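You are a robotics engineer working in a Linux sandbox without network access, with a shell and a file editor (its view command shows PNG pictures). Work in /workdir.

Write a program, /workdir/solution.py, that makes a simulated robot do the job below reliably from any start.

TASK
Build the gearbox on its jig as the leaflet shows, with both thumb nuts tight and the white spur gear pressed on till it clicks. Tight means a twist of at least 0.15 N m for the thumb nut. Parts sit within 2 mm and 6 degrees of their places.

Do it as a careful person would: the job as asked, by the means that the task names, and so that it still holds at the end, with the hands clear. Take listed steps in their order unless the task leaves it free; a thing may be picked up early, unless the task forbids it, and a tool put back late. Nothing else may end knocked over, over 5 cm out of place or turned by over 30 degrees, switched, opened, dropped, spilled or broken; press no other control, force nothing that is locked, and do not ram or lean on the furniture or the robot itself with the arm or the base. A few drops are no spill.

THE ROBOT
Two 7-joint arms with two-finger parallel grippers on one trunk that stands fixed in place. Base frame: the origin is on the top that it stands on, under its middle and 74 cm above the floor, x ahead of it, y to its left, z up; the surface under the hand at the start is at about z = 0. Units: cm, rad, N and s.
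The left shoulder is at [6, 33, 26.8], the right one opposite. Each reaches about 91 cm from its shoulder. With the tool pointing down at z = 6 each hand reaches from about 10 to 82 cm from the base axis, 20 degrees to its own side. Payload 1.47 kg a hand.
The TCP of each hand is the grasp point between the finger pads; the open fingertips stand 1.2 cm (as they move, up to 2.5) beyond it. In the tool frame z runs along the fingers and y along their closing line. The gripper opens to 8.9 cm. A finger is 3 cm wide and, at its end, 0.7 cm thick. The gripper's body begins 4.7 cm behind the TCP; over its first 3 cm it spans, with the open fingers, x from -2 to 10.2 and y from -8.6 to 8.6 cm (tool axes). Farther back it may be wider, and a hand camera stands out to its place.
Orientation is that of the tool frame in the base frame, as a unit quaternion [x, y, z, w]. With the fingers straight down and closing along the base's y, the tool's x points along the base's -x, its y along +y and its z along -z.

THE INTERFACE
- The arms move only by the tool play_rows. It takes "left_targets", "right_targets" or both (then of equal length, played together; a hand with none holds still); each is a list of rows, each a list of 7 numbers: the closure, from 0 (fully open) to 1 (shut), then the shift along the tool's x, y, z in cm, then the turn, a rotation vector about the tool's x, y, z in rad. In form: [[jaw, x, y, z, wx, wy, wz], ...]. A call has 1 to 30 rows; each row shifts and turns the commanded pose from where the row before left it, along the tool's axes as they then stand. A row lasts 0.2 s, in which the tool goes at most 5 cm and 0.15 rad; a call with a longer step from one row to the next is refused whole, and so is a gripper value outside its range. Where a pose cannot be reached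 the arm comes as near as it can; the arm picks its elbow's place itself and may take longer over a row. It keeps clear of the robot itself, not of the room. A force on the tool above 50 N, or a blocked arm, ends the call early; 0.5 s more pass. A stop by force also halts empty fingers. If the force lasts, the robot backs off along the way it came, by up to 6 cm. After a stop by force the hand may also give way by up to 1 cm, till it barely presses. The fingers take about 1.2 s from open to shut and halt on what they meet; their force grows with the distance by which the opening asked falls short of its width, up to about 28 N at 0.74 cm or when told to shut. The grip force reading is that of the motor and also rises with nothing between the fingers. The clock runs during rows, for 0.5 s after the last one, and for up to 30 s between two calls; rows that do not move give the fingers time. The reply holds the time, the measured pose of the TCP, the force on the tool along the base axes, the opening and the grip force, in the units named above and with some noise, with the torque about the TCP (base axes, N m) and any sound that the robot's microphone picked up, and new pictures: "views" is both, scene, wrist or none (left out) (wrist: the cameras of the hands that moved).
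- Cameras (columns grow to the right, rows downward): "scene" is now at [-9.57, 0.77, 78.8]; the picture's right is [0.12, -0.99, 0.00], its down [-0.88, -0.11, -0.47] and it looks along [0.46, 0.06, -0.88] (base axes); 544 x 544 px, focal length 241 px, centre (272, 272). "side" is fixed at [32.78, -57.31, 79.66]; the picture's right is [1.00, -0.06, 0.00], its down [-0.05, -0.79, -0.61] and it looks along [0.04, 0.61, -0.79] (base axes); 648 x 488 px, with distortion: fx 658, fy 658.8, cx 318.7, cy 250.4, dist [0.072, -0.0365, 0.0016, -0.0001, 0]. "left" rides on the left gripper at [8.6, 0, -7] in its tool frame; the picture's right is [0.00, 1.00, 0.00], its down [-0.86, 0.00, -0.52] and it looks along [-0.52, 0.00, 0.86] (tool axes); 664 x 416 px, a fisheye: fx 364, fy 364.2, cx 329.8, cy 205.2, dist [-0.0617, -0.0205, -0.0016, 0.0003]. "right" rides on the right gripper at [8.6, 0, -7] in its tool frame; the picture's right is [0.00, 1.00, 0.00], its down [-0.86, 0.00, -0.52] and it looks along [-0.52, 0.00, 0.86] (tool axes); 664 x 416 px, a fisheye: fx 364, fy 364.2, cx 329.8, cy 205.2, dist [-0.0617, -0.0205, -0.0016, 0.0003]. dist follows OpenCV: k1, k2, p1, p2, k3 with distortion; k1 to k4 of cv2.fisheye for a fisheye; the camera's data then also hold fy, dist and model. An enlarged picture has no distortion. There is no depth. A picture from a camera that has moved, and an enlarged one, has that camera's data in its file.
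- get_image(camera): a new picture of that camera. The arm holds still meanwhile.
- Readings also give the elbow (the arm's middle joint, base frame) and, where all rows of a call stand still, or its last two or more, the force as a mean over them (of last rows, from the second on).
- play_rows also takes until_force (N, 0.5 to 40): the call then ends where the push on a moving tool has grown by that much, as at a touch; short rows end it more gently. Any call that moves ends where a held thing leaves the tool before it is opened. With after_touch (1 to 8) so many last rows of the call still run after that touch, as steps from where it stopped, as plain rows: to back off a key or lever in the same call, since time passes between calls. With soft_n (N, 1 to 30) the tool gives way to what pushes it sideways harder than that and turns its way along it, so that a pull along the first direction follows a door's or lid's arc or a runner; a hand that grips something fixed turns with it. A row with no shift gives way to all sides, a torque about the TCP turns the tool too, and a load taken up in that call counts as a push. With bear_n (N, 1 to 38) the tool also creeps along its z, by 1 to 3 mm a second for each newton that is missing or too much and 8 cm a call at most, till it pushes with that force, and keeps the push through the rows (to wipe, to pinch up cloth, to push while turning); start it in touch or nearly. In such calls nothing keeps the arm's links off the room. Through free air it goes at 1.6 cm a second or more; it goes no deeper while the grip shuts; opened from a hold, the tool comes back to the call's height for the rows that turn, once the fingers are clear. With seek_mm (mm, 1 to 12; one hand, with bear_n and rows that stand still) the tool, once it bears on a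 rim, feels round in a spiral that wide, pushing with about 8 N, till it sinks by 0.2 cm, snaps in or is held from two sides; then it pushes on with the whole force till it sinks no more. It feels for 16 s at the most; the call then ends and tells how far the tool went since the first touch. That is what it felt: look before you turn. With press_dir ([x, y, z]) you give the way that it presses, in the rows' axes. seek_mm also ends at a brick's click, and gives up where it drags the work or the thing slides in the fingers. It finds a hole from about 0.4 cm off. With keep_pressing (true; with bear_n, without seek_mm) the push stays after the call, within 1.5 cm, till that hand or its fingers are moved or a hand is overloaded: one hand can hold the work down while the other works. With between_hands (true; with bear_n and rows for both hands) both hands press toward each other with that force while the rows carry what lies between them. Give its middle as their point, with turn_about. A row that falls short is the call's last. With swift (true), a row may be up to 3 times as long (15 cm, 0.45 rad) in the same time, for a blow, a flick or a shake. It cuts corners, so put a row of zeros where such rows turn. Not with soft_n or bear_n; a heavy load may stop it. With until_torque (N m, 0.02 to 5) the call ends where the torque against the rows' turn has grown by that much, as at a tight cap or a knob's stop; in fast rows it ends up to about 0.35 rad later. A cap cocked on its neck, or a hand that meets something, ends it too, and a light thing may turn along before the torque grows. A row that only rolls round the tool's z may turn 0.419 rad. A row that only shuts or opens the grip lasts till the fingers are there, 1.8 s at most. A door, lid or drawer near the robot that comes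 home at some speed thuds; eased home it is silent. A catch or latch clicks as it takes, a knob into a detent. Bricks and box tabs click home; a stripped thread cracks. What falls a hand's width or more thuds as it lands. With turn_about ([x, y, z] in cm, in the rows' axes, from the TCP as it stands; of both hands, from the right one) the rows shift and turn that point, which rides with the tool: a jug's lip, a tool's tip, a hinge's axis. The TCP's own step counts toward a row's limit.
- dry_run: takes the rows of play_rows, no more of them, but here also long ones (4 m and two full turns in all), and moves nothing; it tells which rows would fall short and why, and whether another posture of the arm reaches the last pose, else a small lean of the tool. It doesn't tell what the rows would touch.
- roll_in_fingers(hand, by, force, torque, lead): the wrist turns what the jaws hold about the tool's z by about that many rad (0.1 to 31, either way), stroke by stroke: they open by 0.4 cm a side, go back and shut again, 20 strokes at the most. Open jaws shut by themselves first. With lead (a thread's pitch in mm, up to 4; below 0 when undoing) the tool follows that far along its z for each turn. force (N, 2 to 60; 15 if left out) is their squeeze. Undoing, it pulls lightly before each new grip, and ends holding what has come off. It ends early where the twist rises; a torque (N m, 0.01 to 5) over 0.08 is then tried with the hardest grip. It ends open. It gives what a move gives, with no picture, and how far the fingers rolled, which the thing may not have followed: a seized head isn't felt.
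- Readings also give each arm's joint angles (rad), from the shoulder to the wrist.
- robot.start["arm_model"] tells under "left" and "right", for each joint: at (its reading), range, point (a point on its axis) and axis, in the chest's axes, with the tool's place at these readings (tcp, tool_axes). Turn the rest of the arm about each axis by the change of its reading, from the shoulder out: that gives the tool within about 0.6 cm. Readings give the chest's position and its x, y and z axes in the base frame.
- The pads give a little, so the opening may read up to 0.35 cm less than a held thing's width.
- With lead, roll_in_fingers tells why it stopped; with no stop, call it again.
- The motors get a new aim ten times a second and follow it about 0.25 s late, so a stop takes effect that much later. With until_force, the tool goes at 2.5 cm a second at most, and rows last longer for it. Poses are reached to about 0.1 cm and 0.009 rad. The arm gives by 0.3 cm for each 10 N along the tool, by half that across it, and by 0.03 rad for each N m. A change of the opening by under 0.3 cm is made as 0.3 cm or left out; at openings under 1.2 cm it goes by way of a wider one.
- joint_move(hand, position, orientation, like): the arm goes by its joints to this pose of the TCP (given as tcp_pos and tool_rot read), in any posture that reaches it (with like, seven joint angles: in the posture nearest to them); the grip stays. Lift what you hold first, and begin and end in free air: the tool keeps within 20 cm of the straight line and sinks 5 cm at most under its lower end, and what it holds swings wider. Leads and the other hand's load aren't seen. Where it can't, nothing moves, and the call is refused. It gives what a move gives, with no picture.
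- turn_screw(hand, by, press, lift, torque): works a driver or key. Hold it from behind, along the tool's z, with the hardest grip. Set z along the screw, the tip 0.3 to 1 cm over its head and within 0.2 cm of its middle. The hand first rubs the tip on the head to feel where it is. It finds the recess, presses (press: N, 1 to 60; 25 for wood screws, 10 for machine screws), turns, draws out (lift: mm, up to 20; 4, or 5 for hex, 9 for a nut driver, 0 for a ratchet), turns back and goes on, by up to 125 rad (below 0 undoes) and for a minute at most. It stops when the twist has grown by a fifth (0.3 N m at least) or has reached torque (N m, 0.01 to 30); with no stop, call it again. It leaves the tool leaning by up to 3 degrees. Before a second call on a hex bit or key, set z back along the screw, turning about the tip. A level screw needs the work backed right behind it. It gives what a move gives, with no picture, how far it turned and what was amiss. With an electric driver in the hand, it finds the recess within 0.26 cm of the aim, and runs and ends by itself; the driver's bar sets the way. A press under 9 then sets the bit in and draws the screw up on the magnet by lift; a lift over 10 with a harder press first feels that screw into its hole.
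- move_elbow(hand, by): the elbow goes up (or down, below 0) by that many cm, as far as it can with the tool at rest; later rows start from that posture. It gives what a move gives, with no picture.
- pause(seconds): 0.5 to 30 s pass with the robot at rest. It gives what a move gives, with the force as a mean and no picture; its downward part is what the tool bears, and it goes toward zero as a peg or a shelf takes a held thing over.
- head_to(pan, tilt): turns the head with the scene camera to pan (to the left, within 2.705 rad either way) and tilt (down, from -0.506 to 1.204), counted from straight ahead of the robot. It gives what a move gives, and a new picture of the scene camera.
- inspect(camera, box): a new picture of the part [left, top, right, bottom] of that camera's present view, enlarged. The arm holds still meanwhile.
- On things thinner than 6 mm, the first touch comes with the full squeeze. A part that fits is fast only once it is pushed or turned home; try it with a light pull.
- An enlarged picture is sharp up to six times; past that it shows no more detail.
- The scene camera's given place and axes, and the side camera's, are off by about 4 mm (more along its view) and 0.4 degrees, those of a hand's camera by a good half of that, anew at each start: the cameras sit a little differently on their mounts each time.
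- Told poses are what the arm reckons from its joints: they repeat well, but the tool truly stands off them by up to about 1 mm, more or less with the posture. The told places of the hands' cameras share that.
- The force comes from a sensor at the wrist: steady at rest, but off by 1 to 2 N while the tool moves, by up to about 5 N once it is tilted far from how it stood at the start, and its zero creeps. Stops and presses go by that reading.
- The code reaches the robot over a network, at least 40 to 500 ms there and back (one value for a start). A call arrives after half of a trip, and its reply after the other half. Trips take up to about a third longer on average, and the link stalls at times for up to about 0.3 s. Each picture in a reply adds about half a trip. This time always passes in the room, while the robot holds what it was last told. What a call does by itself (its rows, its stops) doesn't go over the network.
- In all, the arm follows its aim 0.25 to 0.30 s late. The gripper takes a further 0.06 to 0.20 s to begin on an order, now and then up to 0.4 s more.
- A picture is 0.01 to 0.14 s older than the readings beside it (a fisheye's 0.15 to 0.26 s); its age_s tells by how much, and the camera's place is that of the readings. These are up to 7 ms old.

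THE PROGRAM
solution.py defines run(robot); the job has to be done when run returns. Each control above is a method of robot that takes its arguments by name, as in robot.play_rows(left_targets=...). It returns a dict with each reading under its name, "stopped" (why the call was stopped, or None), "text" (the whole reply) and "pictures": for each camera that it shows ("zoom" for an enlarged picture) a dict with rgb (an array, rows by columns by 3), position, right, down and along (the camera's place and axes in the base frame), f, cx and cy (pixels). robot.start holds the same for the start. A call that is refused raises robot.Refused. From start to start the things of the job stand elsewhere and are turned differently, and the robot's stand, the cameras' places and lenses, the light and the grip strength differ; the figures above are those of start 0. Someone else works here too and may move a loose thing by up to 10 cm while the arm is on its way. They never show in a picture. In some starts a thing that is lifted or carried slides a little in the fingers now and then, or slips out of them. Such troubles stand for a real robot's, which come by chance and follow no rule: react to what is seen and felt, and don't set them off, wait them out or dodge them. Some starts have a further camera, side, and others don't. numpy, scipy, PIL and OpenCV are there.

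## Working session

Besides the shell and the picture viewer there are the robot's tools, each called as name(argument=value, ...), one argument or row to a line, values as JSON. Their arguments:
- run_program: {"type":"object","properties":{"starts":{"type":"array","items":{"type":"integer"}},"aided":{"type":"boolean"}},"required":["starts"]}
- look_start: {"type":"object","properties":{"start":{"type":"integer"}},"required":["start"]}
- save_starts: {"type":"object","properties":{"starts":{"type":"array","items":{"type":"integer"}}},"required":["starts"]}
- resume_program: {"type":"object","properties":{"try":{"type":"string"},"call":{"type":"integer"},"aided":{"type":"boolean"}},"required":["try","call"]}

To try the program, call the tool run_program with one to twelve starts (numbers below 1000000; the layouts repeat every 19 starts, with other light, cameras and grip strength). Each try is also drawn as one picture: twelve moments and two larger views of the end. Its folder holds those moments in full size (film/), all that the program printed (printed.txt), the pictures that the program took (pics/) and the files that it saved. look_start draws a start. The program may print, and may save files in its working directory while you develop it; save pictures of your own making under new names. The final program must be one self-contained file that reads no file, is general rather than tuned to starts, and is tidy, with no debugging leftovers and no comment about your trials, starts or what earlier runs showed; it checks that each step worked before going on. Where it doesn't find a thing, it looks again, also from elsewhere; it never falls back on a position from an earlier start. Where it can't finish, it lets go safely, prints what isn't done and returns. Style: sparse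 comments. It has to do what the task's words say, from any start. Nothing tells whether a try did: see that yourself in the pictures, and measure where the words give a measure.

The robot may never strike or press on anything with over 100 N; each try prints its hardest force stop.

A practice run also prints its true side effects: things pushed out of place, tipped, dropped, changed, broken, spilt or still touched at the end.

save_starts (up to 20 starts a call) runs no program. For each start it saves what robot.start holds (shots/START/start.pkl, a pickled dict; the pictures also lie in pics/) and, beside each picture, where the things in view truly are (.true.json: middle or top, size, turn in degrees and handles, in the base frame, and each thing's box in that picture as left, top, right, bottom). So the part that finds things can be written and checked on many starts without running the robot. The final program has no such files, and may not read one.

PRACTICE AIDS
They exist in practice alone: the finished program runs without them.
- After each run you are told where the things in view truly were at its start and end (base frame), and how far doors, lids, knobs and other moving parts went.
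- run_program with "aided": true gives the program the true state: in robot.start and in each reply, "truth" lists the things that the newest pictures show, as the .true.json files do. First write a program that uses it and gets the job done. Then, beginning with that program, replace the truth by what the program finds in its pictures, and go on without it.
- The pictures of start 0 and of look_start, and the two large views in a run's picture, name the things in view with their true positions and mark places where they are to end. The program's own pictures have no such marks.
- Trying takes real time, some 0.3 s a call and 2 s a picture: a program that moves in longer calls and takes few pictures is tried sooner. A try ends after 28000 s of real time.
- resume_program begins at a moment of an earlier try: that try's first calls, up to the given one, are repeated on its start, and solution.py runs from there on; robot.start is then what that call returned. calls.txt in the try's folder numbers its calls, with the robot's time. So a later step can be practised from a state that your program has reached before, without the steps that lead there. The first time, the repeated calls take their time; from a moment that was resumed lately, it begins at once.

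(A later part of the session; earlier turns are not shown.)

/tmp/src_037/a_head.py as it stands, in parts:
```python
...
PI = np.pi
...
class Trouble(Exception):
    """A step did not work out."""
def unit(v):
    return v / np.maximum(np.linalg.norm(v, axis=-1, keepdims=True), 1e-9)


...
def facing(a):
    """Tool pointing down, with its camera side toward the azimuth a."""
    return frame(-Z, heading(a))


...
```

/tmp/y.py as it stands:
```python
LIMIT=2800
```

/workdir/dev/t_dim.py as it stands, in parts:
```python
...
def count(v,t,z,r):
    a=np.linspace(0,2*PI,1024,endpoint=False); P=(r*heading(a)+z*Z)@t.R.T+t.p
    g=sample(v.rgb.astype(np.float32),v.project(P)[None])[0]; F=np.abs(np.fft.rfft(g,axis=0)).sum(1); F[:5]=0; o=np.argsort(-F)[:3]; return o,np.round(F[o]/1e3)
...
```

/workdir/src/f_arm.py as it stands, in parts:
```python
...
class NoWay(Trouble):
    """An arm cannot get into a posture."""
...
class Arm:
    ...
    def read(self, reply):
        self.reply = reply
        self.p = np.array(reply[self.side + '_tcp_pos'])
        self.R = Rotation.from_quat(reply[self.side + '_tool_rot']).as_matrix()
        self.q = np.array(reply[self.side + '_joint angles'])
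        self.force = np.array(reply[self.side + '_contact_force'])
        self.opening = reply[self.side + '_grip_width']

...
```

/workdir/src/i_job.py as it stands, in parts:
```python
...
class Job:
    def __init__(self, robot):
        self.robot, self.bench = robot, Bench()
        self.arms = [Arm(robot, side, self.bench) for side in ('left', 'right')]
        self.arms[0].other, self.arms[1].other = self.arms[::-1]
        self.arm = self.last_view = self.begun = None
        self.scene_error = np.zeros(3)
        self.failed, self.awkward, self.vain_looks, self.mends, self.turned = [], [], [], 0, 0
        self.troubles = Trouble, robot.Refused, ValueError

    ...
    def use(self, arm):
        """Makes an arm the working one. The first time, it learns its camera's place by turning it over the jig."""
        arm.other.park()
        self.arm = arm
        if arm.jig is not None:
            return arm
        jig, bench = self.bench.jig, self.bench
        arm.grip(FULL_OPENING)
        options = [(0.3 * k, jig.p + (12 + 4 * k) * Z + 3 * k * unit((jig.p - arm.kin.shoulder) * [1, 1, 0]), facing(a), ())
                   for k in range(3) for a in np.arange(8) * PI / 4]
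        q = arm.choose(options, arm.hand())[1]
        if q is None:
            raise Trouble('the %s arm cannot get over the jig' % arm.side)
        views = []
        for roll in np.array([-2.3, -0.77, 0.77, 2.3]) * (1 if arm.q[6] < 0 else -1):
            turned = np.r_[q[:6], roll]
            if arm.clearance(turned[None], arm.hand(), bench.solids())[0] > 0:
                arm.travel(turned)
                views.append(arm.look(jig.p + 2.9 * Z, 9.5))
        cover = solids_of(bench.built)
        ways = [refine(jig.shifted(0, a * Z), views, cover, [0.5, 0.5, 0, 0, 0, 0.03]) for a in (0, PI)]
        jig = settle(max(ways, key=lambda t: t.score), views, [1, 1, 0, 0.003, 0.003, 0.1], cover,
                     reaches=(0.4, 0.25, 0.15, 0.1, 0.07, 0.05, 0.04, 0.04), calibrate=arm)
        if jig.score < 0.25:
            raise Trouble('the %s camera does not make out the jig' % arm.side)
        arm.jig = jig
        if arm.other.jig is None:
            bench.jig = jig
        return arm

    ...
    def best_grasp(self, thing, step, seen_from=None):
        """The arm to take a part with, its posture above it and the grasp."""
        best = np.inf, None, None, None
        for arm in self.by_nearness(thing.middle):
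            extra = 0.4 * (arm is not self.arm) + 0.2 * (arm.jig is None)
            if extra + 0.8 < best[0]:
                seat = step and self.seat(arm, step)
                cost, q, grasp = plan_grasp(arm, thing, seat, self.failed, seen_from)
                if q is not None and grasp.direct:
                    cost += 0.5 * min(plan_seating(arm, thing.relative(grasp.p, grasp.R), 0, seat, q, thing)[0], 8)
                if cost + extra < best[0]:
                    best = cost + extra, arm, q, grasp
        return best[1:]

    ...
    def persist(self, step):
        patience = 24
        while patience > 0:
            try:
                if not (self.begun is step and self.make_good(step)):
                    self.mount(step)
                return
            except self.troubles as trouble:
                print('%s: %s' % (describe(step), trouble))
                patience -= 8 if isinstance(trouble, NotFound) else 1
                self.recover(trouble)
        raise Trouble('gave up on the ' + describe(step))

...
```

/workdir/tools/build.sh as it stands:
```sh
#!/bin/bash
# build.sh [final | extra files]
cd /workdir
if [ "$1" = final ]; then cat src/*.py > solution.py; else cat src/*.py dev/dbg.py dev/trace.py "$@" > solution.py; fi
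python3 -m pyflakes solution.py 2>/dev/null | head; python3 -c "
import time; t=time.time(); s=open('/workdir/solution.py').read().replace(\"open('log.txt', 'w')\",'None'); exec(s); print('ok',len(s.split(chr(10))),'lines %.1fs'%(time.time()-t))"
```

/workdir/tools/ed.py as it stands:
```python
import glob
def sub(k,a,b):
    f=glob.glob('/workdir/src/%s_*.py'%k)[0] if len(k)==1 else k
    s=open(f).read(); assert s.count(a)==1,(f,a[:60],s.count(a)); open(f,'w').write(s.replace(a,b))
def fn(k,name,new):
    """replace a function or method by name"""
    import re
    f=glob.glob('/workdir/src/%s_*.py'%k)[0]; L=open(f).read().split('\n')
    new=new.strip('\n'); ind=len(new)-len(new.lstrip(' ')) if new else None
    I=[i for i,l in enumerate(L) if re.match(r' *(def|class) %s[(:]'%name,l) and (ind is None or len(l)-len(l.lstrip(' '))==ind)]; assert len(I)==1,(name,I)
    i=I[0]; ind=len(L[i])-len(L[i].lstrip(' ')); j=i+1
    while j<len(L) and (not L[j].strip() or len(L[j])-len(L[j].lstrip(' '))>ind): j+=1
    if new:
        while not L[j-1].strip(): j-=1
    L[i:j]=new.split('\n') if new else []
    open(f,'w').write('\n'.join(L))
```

```bash
cd /workdir; python3 - <<'E'
exec(open('tools/ed.py').read())
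sub('i',"""        options = [(0.3 * k, jig.p + (12 + 4 * k) * Z + 3 * k * unit((jig.p - arm.kin.shoulder) * [1, 1, 0]), facing(a), ())
                   for k in range(3) for a in np.arange(8) * PI / 4]
""","""        places = [(12, 0), (16, 3), (20, 6), (13, -4), (14, -8), (16, -12)]
        options = [(0.3 * k, jig.p + up * Z + out * unit((jig.p - arm.kin.shoulder) * [1, 1, 0]), facing(a), ())
                   for k, (up, out) in enumerate(places) for a in np.arange(8) * PI / 4]
""")
sub('i',"raise Trouble('the %s arm cannot get over the jig' % arm.side)","raise NoWay('the %s arm cannot get over the jig' % arm.side)")
sub('i',"extra = 0.4 * (arm is not self.arm) + 0.2 * (arm.jig is None)","extra = 0.4 * (arm is not self.arm) + 0.2 * (arm.jig is None) + 0.5 * self.snags.count(arm)")
sub('i',"self.failed, self.awkward, self.vain_looks, self.mends, self.turned = [], [], [], 0, 0","self.failed, self.awkward, self.vain_looks, self.snags = [], [], [], []\n        self.mends = self.turned = 0")
sub('i',"        patience = 24\n","        patience, self.snags = 24, []\n")
sub('i',"""                patience -= 8 if isinstance(trouble, NotFound) else 1
""","""                patience -= 8 if isinstance(trouble, NotFound) else 1
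                self.snags += [] if isinstance(trouble, Lost) else [self.arm]
""")
E
tools/build.sh /tmp/y.py
```

```text
ok 2187 lines 0.6s
!! ok 2187 lines 0.6s
```

run_program(
  starts=[1009,1007,1011,1012],
  aided=false,
)

```text
start 1009: the program ran to its end; ended at 1366 s after 391 calls; force stops 0; side effects: none; picture: runs/045_start1009/film.png
truly, at the start (base frame, cm): gearbox bearing middle [13.4, 59.1, 1.7], turned -82.0 degrees; gearbox bearing middle [18.1, 59.8, 1.7], turned -82.0 degrees; gearbox bearing middle [22.9, 60.5, 1.7], turned -82.0 degrees; gearbox bearing middle [14.0, 54.4, 1.7], turned -82.0 degrees; gearbox bearing middle [18.8, 55.0, 1.7], turned -82.0 degrees; gearbox bearing middle [23.5, 55.7, 1.7], turned -82.0 degrees; output gear middle [47.1, 16.8, 2.1], turned -119.0 degrees; idler gear middle [9.8, 13.9, 2.1], turned -168.0 degrees; input gear middle [23.2, 43.2, 2.6], turned 135.0 degrees; top plate middle [40.2, 35.1, 0.5], turned -111.0 degrees; thumb nut middle [17.2, 36.3, 0.6], turned -160.0 degrees; thumb nut middle [37.9, 56.0, 0.6], turned 163.0 degrees; spur gear middle [24.2, 32.4, 1.3], turned 117.0 degrees; light bar middle [45.5, -5.0, 1.1], turned 0.0 degrees; clamp nut middle [40.0, -8.0, 0.6], turned -90.0 degrees; sand board middle [29.0, -1.1, 1.7], turned 0.0 degrees
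truly, at the end (base frame, cm): gearbox bearing middle [29.5, 39.6, 6.2], turned -53.0 degrees; gearbox bearing middle [29.5, 36.0, 6.2], turned -82.0 degrees; gearbox bearing middle [29.5, 32.4, 6.2], turned -53.0 degrees; gearbox bearing middle [29.5, 39.6, 2.8], turned -158.0 degrees; gearbox bearing middle [29.5, 36.0, 2.8], turned -67.0 degrees; gearbox bearing middle [29.5, 32.4, 2.8], turned -52.0 degrees; output gear middle [29.5, 32.4, 4.6], turned -90.0 degrees; idler gear middle [29.5, 36.0, 4.6], turned -144.0 degrees; input gear middle [29.5, 39.6, 5.1], turned 166.0 degrees; top plate middle [29.6, 36.0, 5.9], turned -90.0 degrees; thumb nut middle [29.5, 28.4, 6.9], turned -174.0 degrees; thumb nut middle [29.5, 43.6, 6.9], turned 151.0 degrees; spur gear middle [29.5, 39.6, 7.4], turned -3.0 degrees
spur gear: the spur gear had to be set down

start 1007: the program ran to its end; ended at 1364 s after 541 calls; force stops 0; side effects: none; picture: runs/045_start1007/film.png
truly, at the start (base frame, cm): gearbox bearing middle [19.7, 23.8, 1.7], turned -77.0 degrees; gearbox bearing middle [24.4, 24.9, 1.7], turned -77.0 degrees; gearbox bearing middle [29.0, 26.0, 1.7], turned -77.0 degrees; gearbox bearing middle [20.8, 19.1, 1.7], turned -77.0 degrees; gearbox bearing middle [25.5, 20.2, 1.7], turned -77.0 degrees; gearbox bearing middle [30.2, 21.3, 1.7], turned -77.0 degrees; output gear middle [20.3, 3.3, 2.1], turned -2.0 degrees; idler gear middle [37.2, -3.7, 2.1], turned 74.0 degrees; input gear middle [37.4, 17.9, 2.6], turned -68.0 degrees; top plate middle [44.8, 1.7, 0.5], turned -106.0 degrees; thumb nut middle [44.9, 17.2, 0.6], turned -42.0 degrees; thumb nut middle [41.0, -20.5, 0.6], turned -2.0 degrees; spur gear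 middle [39.1, -19.0, 2.0], turned 19.0 degrees; bearing board middle [24.9, 22.5, 0.8], turned -77.0 degrees; gearbox leaflet middle [62.4, 14.7, 13.3], turned -88.0 degrees; gear block middle [30.8, -17.2, 0.6], turned -104.0 degrees
truly, at the end (base frame, cm): gearbox bearing middle [29.5, 9.6, 6.2], turned -112.0 degrees; gearbox bearing middle [29.5, 2.4, 6.2], turned -107.0 degrees; gearbox bearing middle [29.5, 6.0, 6.2], turned -50.0 degrees; gearbox bearing middle [29.5, 9.6, 2.8], turned -138.0 degrees; gearbox bearing middle [29.5, 2.4, 2.8], turned -65.0 degrees; gearbox bearing middle [29.5, 6.0, 2.8], turned -111.0 degrees; output gear middle [29.5, 2.4, 4.6], turned 8.0 degrees; idler gear middle [29.5, 6.0, 4.6], turned 87.0 degrees; input gear middle [29.5, 9.6, 5.1], turned -54.0 degrees; top plate middle [29.5, 6.0, 5.9], turned -90.0 degrees; thumb nut middle [29.5, -1.6, 6.9], turned -86.0 degrees; thumb nut middle [29.5, 13.6, 6.9], turned 16.0 degrees; spur gear middle [29.5, 9.6, 7.4], turned 32.0 degrees
lower output bearing: the bearing is not in its place
output gear: the output gear slipped out
upper output bearing: the bearing is not in its place
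right thumb nut: the grasp of the thumb nut failed
spur gear: the spur gear is not in its place

start 1011: the program ran to its end; ended at 1517 s after 521 calls; force stops 0; side effects: none; picture: runs/045_start1011/film.png
truly, at the start (base frame, cm): gearbox bearing middle [10.1, 22.4, 1.7], turned -118.0 degrees; gearbox bearing middle [14.3, 20.1, 1.7], turned -118.0 degrees; gearbox bearing middle [18.6, 17.9, 1.7], turned -118.0 degrees; gearbox bearing middle [7.9, 18.1, 1.7], turned -118.0 degrees; gearbox bearing middle [12.1, 15.9, 1.7], turned -118.0 degrees; gearbox bearing middle [16.3, 13.6, 1.7], turned -118.0 degrees; output gear middle [12.0, -17.1, 2.1], turned -148.0 degrees; idler gear middle [31.2, -2.0, 1.8], turned -156.0 degrees; input gear middle [38.3, 5.1, 2.6], turned -159.0 degrees; top plate middle [35.2, 6.2, 0.5], turned -84.0 degrees; thumb nut middle [36.7, 21.8, 0.6], turned 148.0 degrees; thumb nut middle [15.4, -9.6, 0.6], turned -88.0 degrees; spur gear middle [38.0, -13.2, 0.8], turned -86.0 degrees; gearbox leaflet middle [56.1, 7.6, 13.3], turned -84.0 degrees; gear block middle [26.3, -19.0, 0.6], turned -90.0 degrees; light bar middle [40.5, -40.0, 1.1], turned 0.0 degrees
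truly, at the end (base frame, cm): gearbox bearing middle [24.5, 4.6, 6.2], turned 174.0 degrees; gearbox bearing middle [24.5, -2.6, 6.2], turned -87.0 degrees; gearbox bearing middle [24.5, 1.0, 2.8], turned -144.0 degrees; gearbox bearing middle [24.5, 1.0, 6.2], turned -60.0 degrees; gearbox bearing middle [24.5, 4.6, 2.8], turned -135.0 degrees; gearbox bearing middle [24.5, -2.6, 2.8], turned -114.0 degrees; output gear middle [24.5, -2.6, 4.6], turned 177.0 degrees; idler gear middle [24.5, 1.0, 4.6], turned 158.0 degrees; input gear middle [24.5, 4.6, 5.1], turned -180.0 degrees; top plate middle [24.6, 1.0, 5.9], turned -90.0 degrees; thumb nut middle [24.5, -6.6, 6.9], turned 129.0 degrees; thumb nut middle [24.5, 8.6, 6.9], turned -87.0 degrees; spur gear middle [24.5, 4.6, 7.4], turned 120.0 degrees
upper idler bearing: the bearing had to be set down
upper input bearing: the bearing had to be set down
spur gear: the spur gear slipped out
spur gear: the spur gear slipped out
spur gear: the spur gear had to be set down
spur gear: the spur gear had to be set down
spur gear: the spur gear is not where it was
spur gear: the spur gear had to be set down

start 1012: the program ran to its end; ended at 1099 s after 378 calls; force stops 0; side effects: none; picture: runs/045_start1012/film.png
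truly, at the start (base frame, cm): gearbox bearing middle [25.2, 18.5, 1.7], turned -55.0 degrees; gearbox bearing middle [29.1, 21.2, 1.7], turned -55.0 degrees; gearbox bearing middle [33.0, 24.0, 1.7], turned -55.0 degrees; gearbox bearing middle [27.9, 14.5, 1.7], turned -55.0 degrees; gearbox bearing middle [31.8, 17.3, 1.7], turned -55.0 degrees; gearbox bearing middle [35.8, 20.1, 1.7], turned -55.0 degrees; output gear middle [21.5, -13.1, 2.1], turned 132.0 degrees; idler gear middle [45.0, -22.4, 2.1], turned 172.0 degrees; input gear middle [37.6, 3.7, 2.6], turned 176.0 degrees; top plate middle [44.4, -0.2, 0.5], turned 81.0 degrees; thumb nut middle [19.2, -0.5, 0.6], turned -173.0 degrees; thumb nut middle [23.0, 7.2, 0.6], turned 84.0 degrees; spur gear middle [45.3, -10.5, 1.3], turned 104.0 degrees; gearbox leaflet middle [60.9, -7.7, 13.3], turned -88.0 degrees; gear block middle [31.3, -24.0, 0.6], turned -90.0 degrees; bearing board middle [30.5, 19.3, 0.8], turned -55.0 degrees
truly, at the end (base frame, cm): gearbox bearing middle [29.5, -0.4, 2.8], turned -67.0 degrees; gearbox bearing middle [29.6, -4.0, 6.2], turned -39.0 degrees; gearbox bearing middle [29.5, -0.4, 6.2], turned -83.0 degrees; gearbox bearing middle [29.5, -7.6, 2.8], turned -84.0 degrees; gearbox bearing middle [29.5, -4.0, 2.8], turned -83.0 degrees; gearbox bearing middle [29.5, -7.6, 6.2], turned -81.0 degrees; output gear middle [29.5, -7.6, 4.6], turned 147.0 degrees; idler gear middle [29.5, -4.0, 4.6], turned -177.0 degrees; input gear middle [29.6, -0.4, 5.1], turned -159.0 degrees; top plate middle [29.6, -4.0, 5.9], turned 90.0 degrees; thumb nut middle [29.5, -11.6, 6.9], turned 159.0 degrees; thumb nut middle [29.5, 3.6, 6.9], turned 48.0 degrees; spur gear middle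 [29.6, -0.4, 7.4], turned 137.0 degrees
top plate: the spur gear is not where it was
```

```bash
cd /workdir; for s in 1007 1011; do echo == $s; grep -n '!!\|tighten:\|press_spur:\|heard' runs/045_start$s/log.txt | head -60; done; wc -l src/*; cat tools/build.sh
```

```text
== 1007
89:!! lower output bearing: the bearing is not in its place
215:!! output gear: the output gear slipped out
492:!! upper output bearing: the bearing is not in its place
634:!! right thumb nut: the grasp of the thumb nut failed
678: tighten: True (217.3s)
814: tighten: True (261.8s)
848:   [515] t1327 play_ r [29.59  9.74  9.75] f [-1.3 -1.8 23.6] w 1.68 {'bear_n': 23, 'soft_n': 2} heard: snap
850: press_spur: True (18.1s)
858:!! spur gear: the spur gear is not in its place
879: press_spur: False (45.3s)
== 1011
423:!! upper idler bearing: the bearing had to be set down
502:!! upper input bearing: the bearing had to be set down
594: tighten: True (242.3s)
640: tighten: True (216.9s)
665:!! spur gear: the spur gear slipped out
709:!! spur gear: the spur gear slipped out
756:!! spur gear: the spur gear had to be set down
800:!! spur gear: the spur gear had to be set down
818:!! spur gear: the spur gear is not where it was
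853:!! spur gear: the spur gear had to be set down
891:   [513] t1506 play_ l [24.6   4.61  9.81] f [-1.   1.3 23. ] w 1.67 {'bear_n': 23, 'soft_n': 2} heard: snap
893: press_spur: True (18.2s)
    64 src/a_head.py
   117 src/b_kin.py
    71 src/c_solid.py
   227 src/d_parts.py
   379 src/e_vision.py
   293 src/f_arm.py
   133 src/g_bench.py
   178 src/h_plan.py
   637 src/i_job.py
  2099 total
#!/bin/bash
# build.sh [final | extra files]
cd /workdir
if [ "$1" = final ]; then cat src/*.py > solution.py; else cat src/*.py dev/dbg.py dev/trace.py "$@" > solution.py; fi
python3 -m pyflakes solution.py 2>/dev/null | head; python3 -c "
import time; t=time.time(); s=open('/workdir/solution.py').read().replace(\"open('log.txt', 'w')\",'None'); exec(s); print('ok',len(s.split(chr(10))),'lines %.1fs'%(time.time()-t))"
```

```bash
cd /workdir; sed -n 835,900p runs/045_start1007/log.txt | cut -c1-220; tail -30 runs/045_start1007/printed.txt | cut -c1-250
```

```text
   [507] pic right insert spur gear
 check_hold: in tool [ 0.03 -0.12  3.35] axis [-0.01  0.02 -1.  ] s0.51 (2.1s)
   [508] t1314 jm r [29.71  9.76 12.75] [ 0.68  0.22  0.41  2.1  -0.12  0.86  0.36]
   [509] t1314 play_ r [29.67  9.72 12.28] f [ 0.4  0.5 -0.5] w 1.68 {'until_force': 5}
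   [510] pic right insert spur gear
 check_hold: in tool [ 0.04 -0.12  3.34] axis [-0.01  0.02 -1.  ] s0.47 (2.1s)
 assembly: d [0. 0. 0.] yaw 0.0000 (0.1s)
 line_up: goal [29.69  9.75  9.95] (2.2s)
   [511] t1316 play_ r [29.7   9.78 11.64] f [ 0.2  0.5 -0.7] w 1.68 {'until_force': 5}
   [512] t1319 play_ r [29.71  9.71 10.85] f [ 0.1  0.4 -0.1] w 1.68 {'until_force': 3.5} stopped in row 10 (right hand): force's line, as far along as 
   [513] t1320 pause r [29.71  9.71 10.85] f [ 0.2  0.4 -0.3] w 1.68 {'seconds': 0.6}
   [514] t1324 play_ r [29.61  9.62 10.21] f [ 0.   0.5 -0.5] w 1.68 {'bear_n': 4, 'soft_n': 2}
 insert: True (35.8s)
   [515] t1327 play_ r [29.59  9.74  9.75] f [-1.3 -1.8 23.6] w 1.68 {'bear_n': 23, 'soft_n': 2} heard: snap
   [516] t1329 play_ r [29.52  9.57  9.78] f [0.7 1.6 2.5] w 1.68 {'bear_n': 1.5, 'soft_n': 2}
 press_spur: True (18.1s)
   [517] t1330 play_ r [29.5   9.52  9.76] f [0.9 1.5 3.4] w 2.68 
   [518] t1331 play_ r [29.35  9.45 11.02] f [ 0.3  0.6 -0.4] w 2.68 
   [519] t1332 play_ r [29.43  9.45 15.3 ] f [ 0.3  0.5 -0.2] w 2.68 
> in_place spur gear
   [520] pic right in_place spur gear
 assembly: d [0. 0. 0.] yaw 0.0000 (0.2s)
 height_on_seat: 0.36 spur [29.54  9.59  7.6 ] t1 s0.65 (2.2s)
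!! spur gear: the spur gear is not in its place
> recover
   [521] t1334 play_ r [29.42  9.42 15.25] f [ 0.1  0.6 -0.4] w 2.68 
> make_good
   [522] t1335 jm r [30.6  10.76 16.61] [ 0.66  0.19  0.41  2.01 -0.09  0.96  0.34]
> in_place spur gear
   [523] pic right in_place spur gear
 assembly: d [-0.   -0.02  0.  ] yaw -0.0006 (0.2s)
 height_on_seat: 0.18 spur [29.55  9.87  7.75] t2 s0.59 (2.4s)
   [524] t1337 play_ r [30.56 10.75 16.62] f [ 0.2  0.6 -0.5] w 2.28 
   [525] t1338 play_ r [30.56 10.75 16.62] f [ 0.3  0.5 -0.5] w 2.28 
   [526] t1339 jm r [29.64  9.8  11.73] [ 0.64  0.23  0.44  2.12 -0.13  0.81  0.11] OFF [ 0.7   0.22  0.38  2.12 -0.11  0.81  0.1 ]
   [527] pic right in_place spur gear
 assembly: d [0. 0. 0.] yaw 0.0000 (0.1s)
   [528] t1342 play_ r [29.68  9.84  9.77] f [-0.5 -0.5  3.9] w 2.28 {'until_force': 4.5}
   [529] t1346 play_ r [29.68  9.97  9.73] f [-0.2 -0.4 22.4] w 2.36 {'bear_n': 23, 'soft_n': 2}
   [530] t1347 play_ r [29.56  9.57  9.78] f [-0.3  2.   2.2] w 2.32 {'bear_n': 1.5, 'soft_n': 2}
   [531] t1350 play_ r [29.55  9.72  9.72] f [-0.7 -1.1 29.9] w 2.4 {'bear_n': 29, 'soft_n': 2}
   [532] t1352 play_ r [29.35  9.24  9.79] f [0.1 0.9 0.1] w 2.28 {'bear_n': 1.5, 'soft_n': 2} stopped in row 5 (right hand): the held thing left the tool; the commanded pose is now the measured one
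   [533] t1355 play_ r [29.35  9.33  9.71] f [-0.2  0.6 35.1] w 2.44 {'bear_n': 36, 'soft_n': 2}
   [534] t1356 play_ r [29.06  8.76  9.77] f [0.3 0.9 0. ] w 2.28 {'bear_n': 1.5, 'soft_n': 2} stopped in row 6 (right hand): the held thing left the tool; the commanded pose is now the measured one
 press_spur: False (45.3s)
   [535] t1358 play_ r [29.09  8.76 11.28] f [ 0.2  0.6 -0.5] w 2.28 
   [536] t1359 play_ r [29.04  8.76 15.55] f [ 0.3  0.4 -0.6] w 2.28 
> in_place spur gear
   [537] pic right in_place spur gear
 assembly: d [0. 0. 0.] yaw 0.0000 (0.2s)
 height_on_seat: 0.28 spur [29.46  9.6   7.48] t1 s0.68 (2.2s)
 make_good: True (64.7s)
   [538] t1360 jm r [39.35  0.56 31.73] [ 0.48 -0.12  0.33  1.94 -0.05  1.2   0.05]
   [539] t1362 jm r [ 40.71 -11.91  47.51] [ 0.31 -0.39  0.22  1.78 -0.03  1.46  0.03]
   [540] t1363 jm r [ 32.72 -24.43  59.77] [ 0.16 -0.64  0.11  1.61 -0.02  1.74  0.01]
   [541] t1364 jm r [ 17.66 -32.99  66.12] [ 0.   -0.9  -0.    1.45  0.    2.    0.  ]
real 2132
lower output bearing: the bearing is not in its place
output gear: the output gear slipped out
upper output bearing: the bearing is not in its place
right thumb nut: the grasp of the thumb nut failed
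spur gear: the spur gear is not in its place
```

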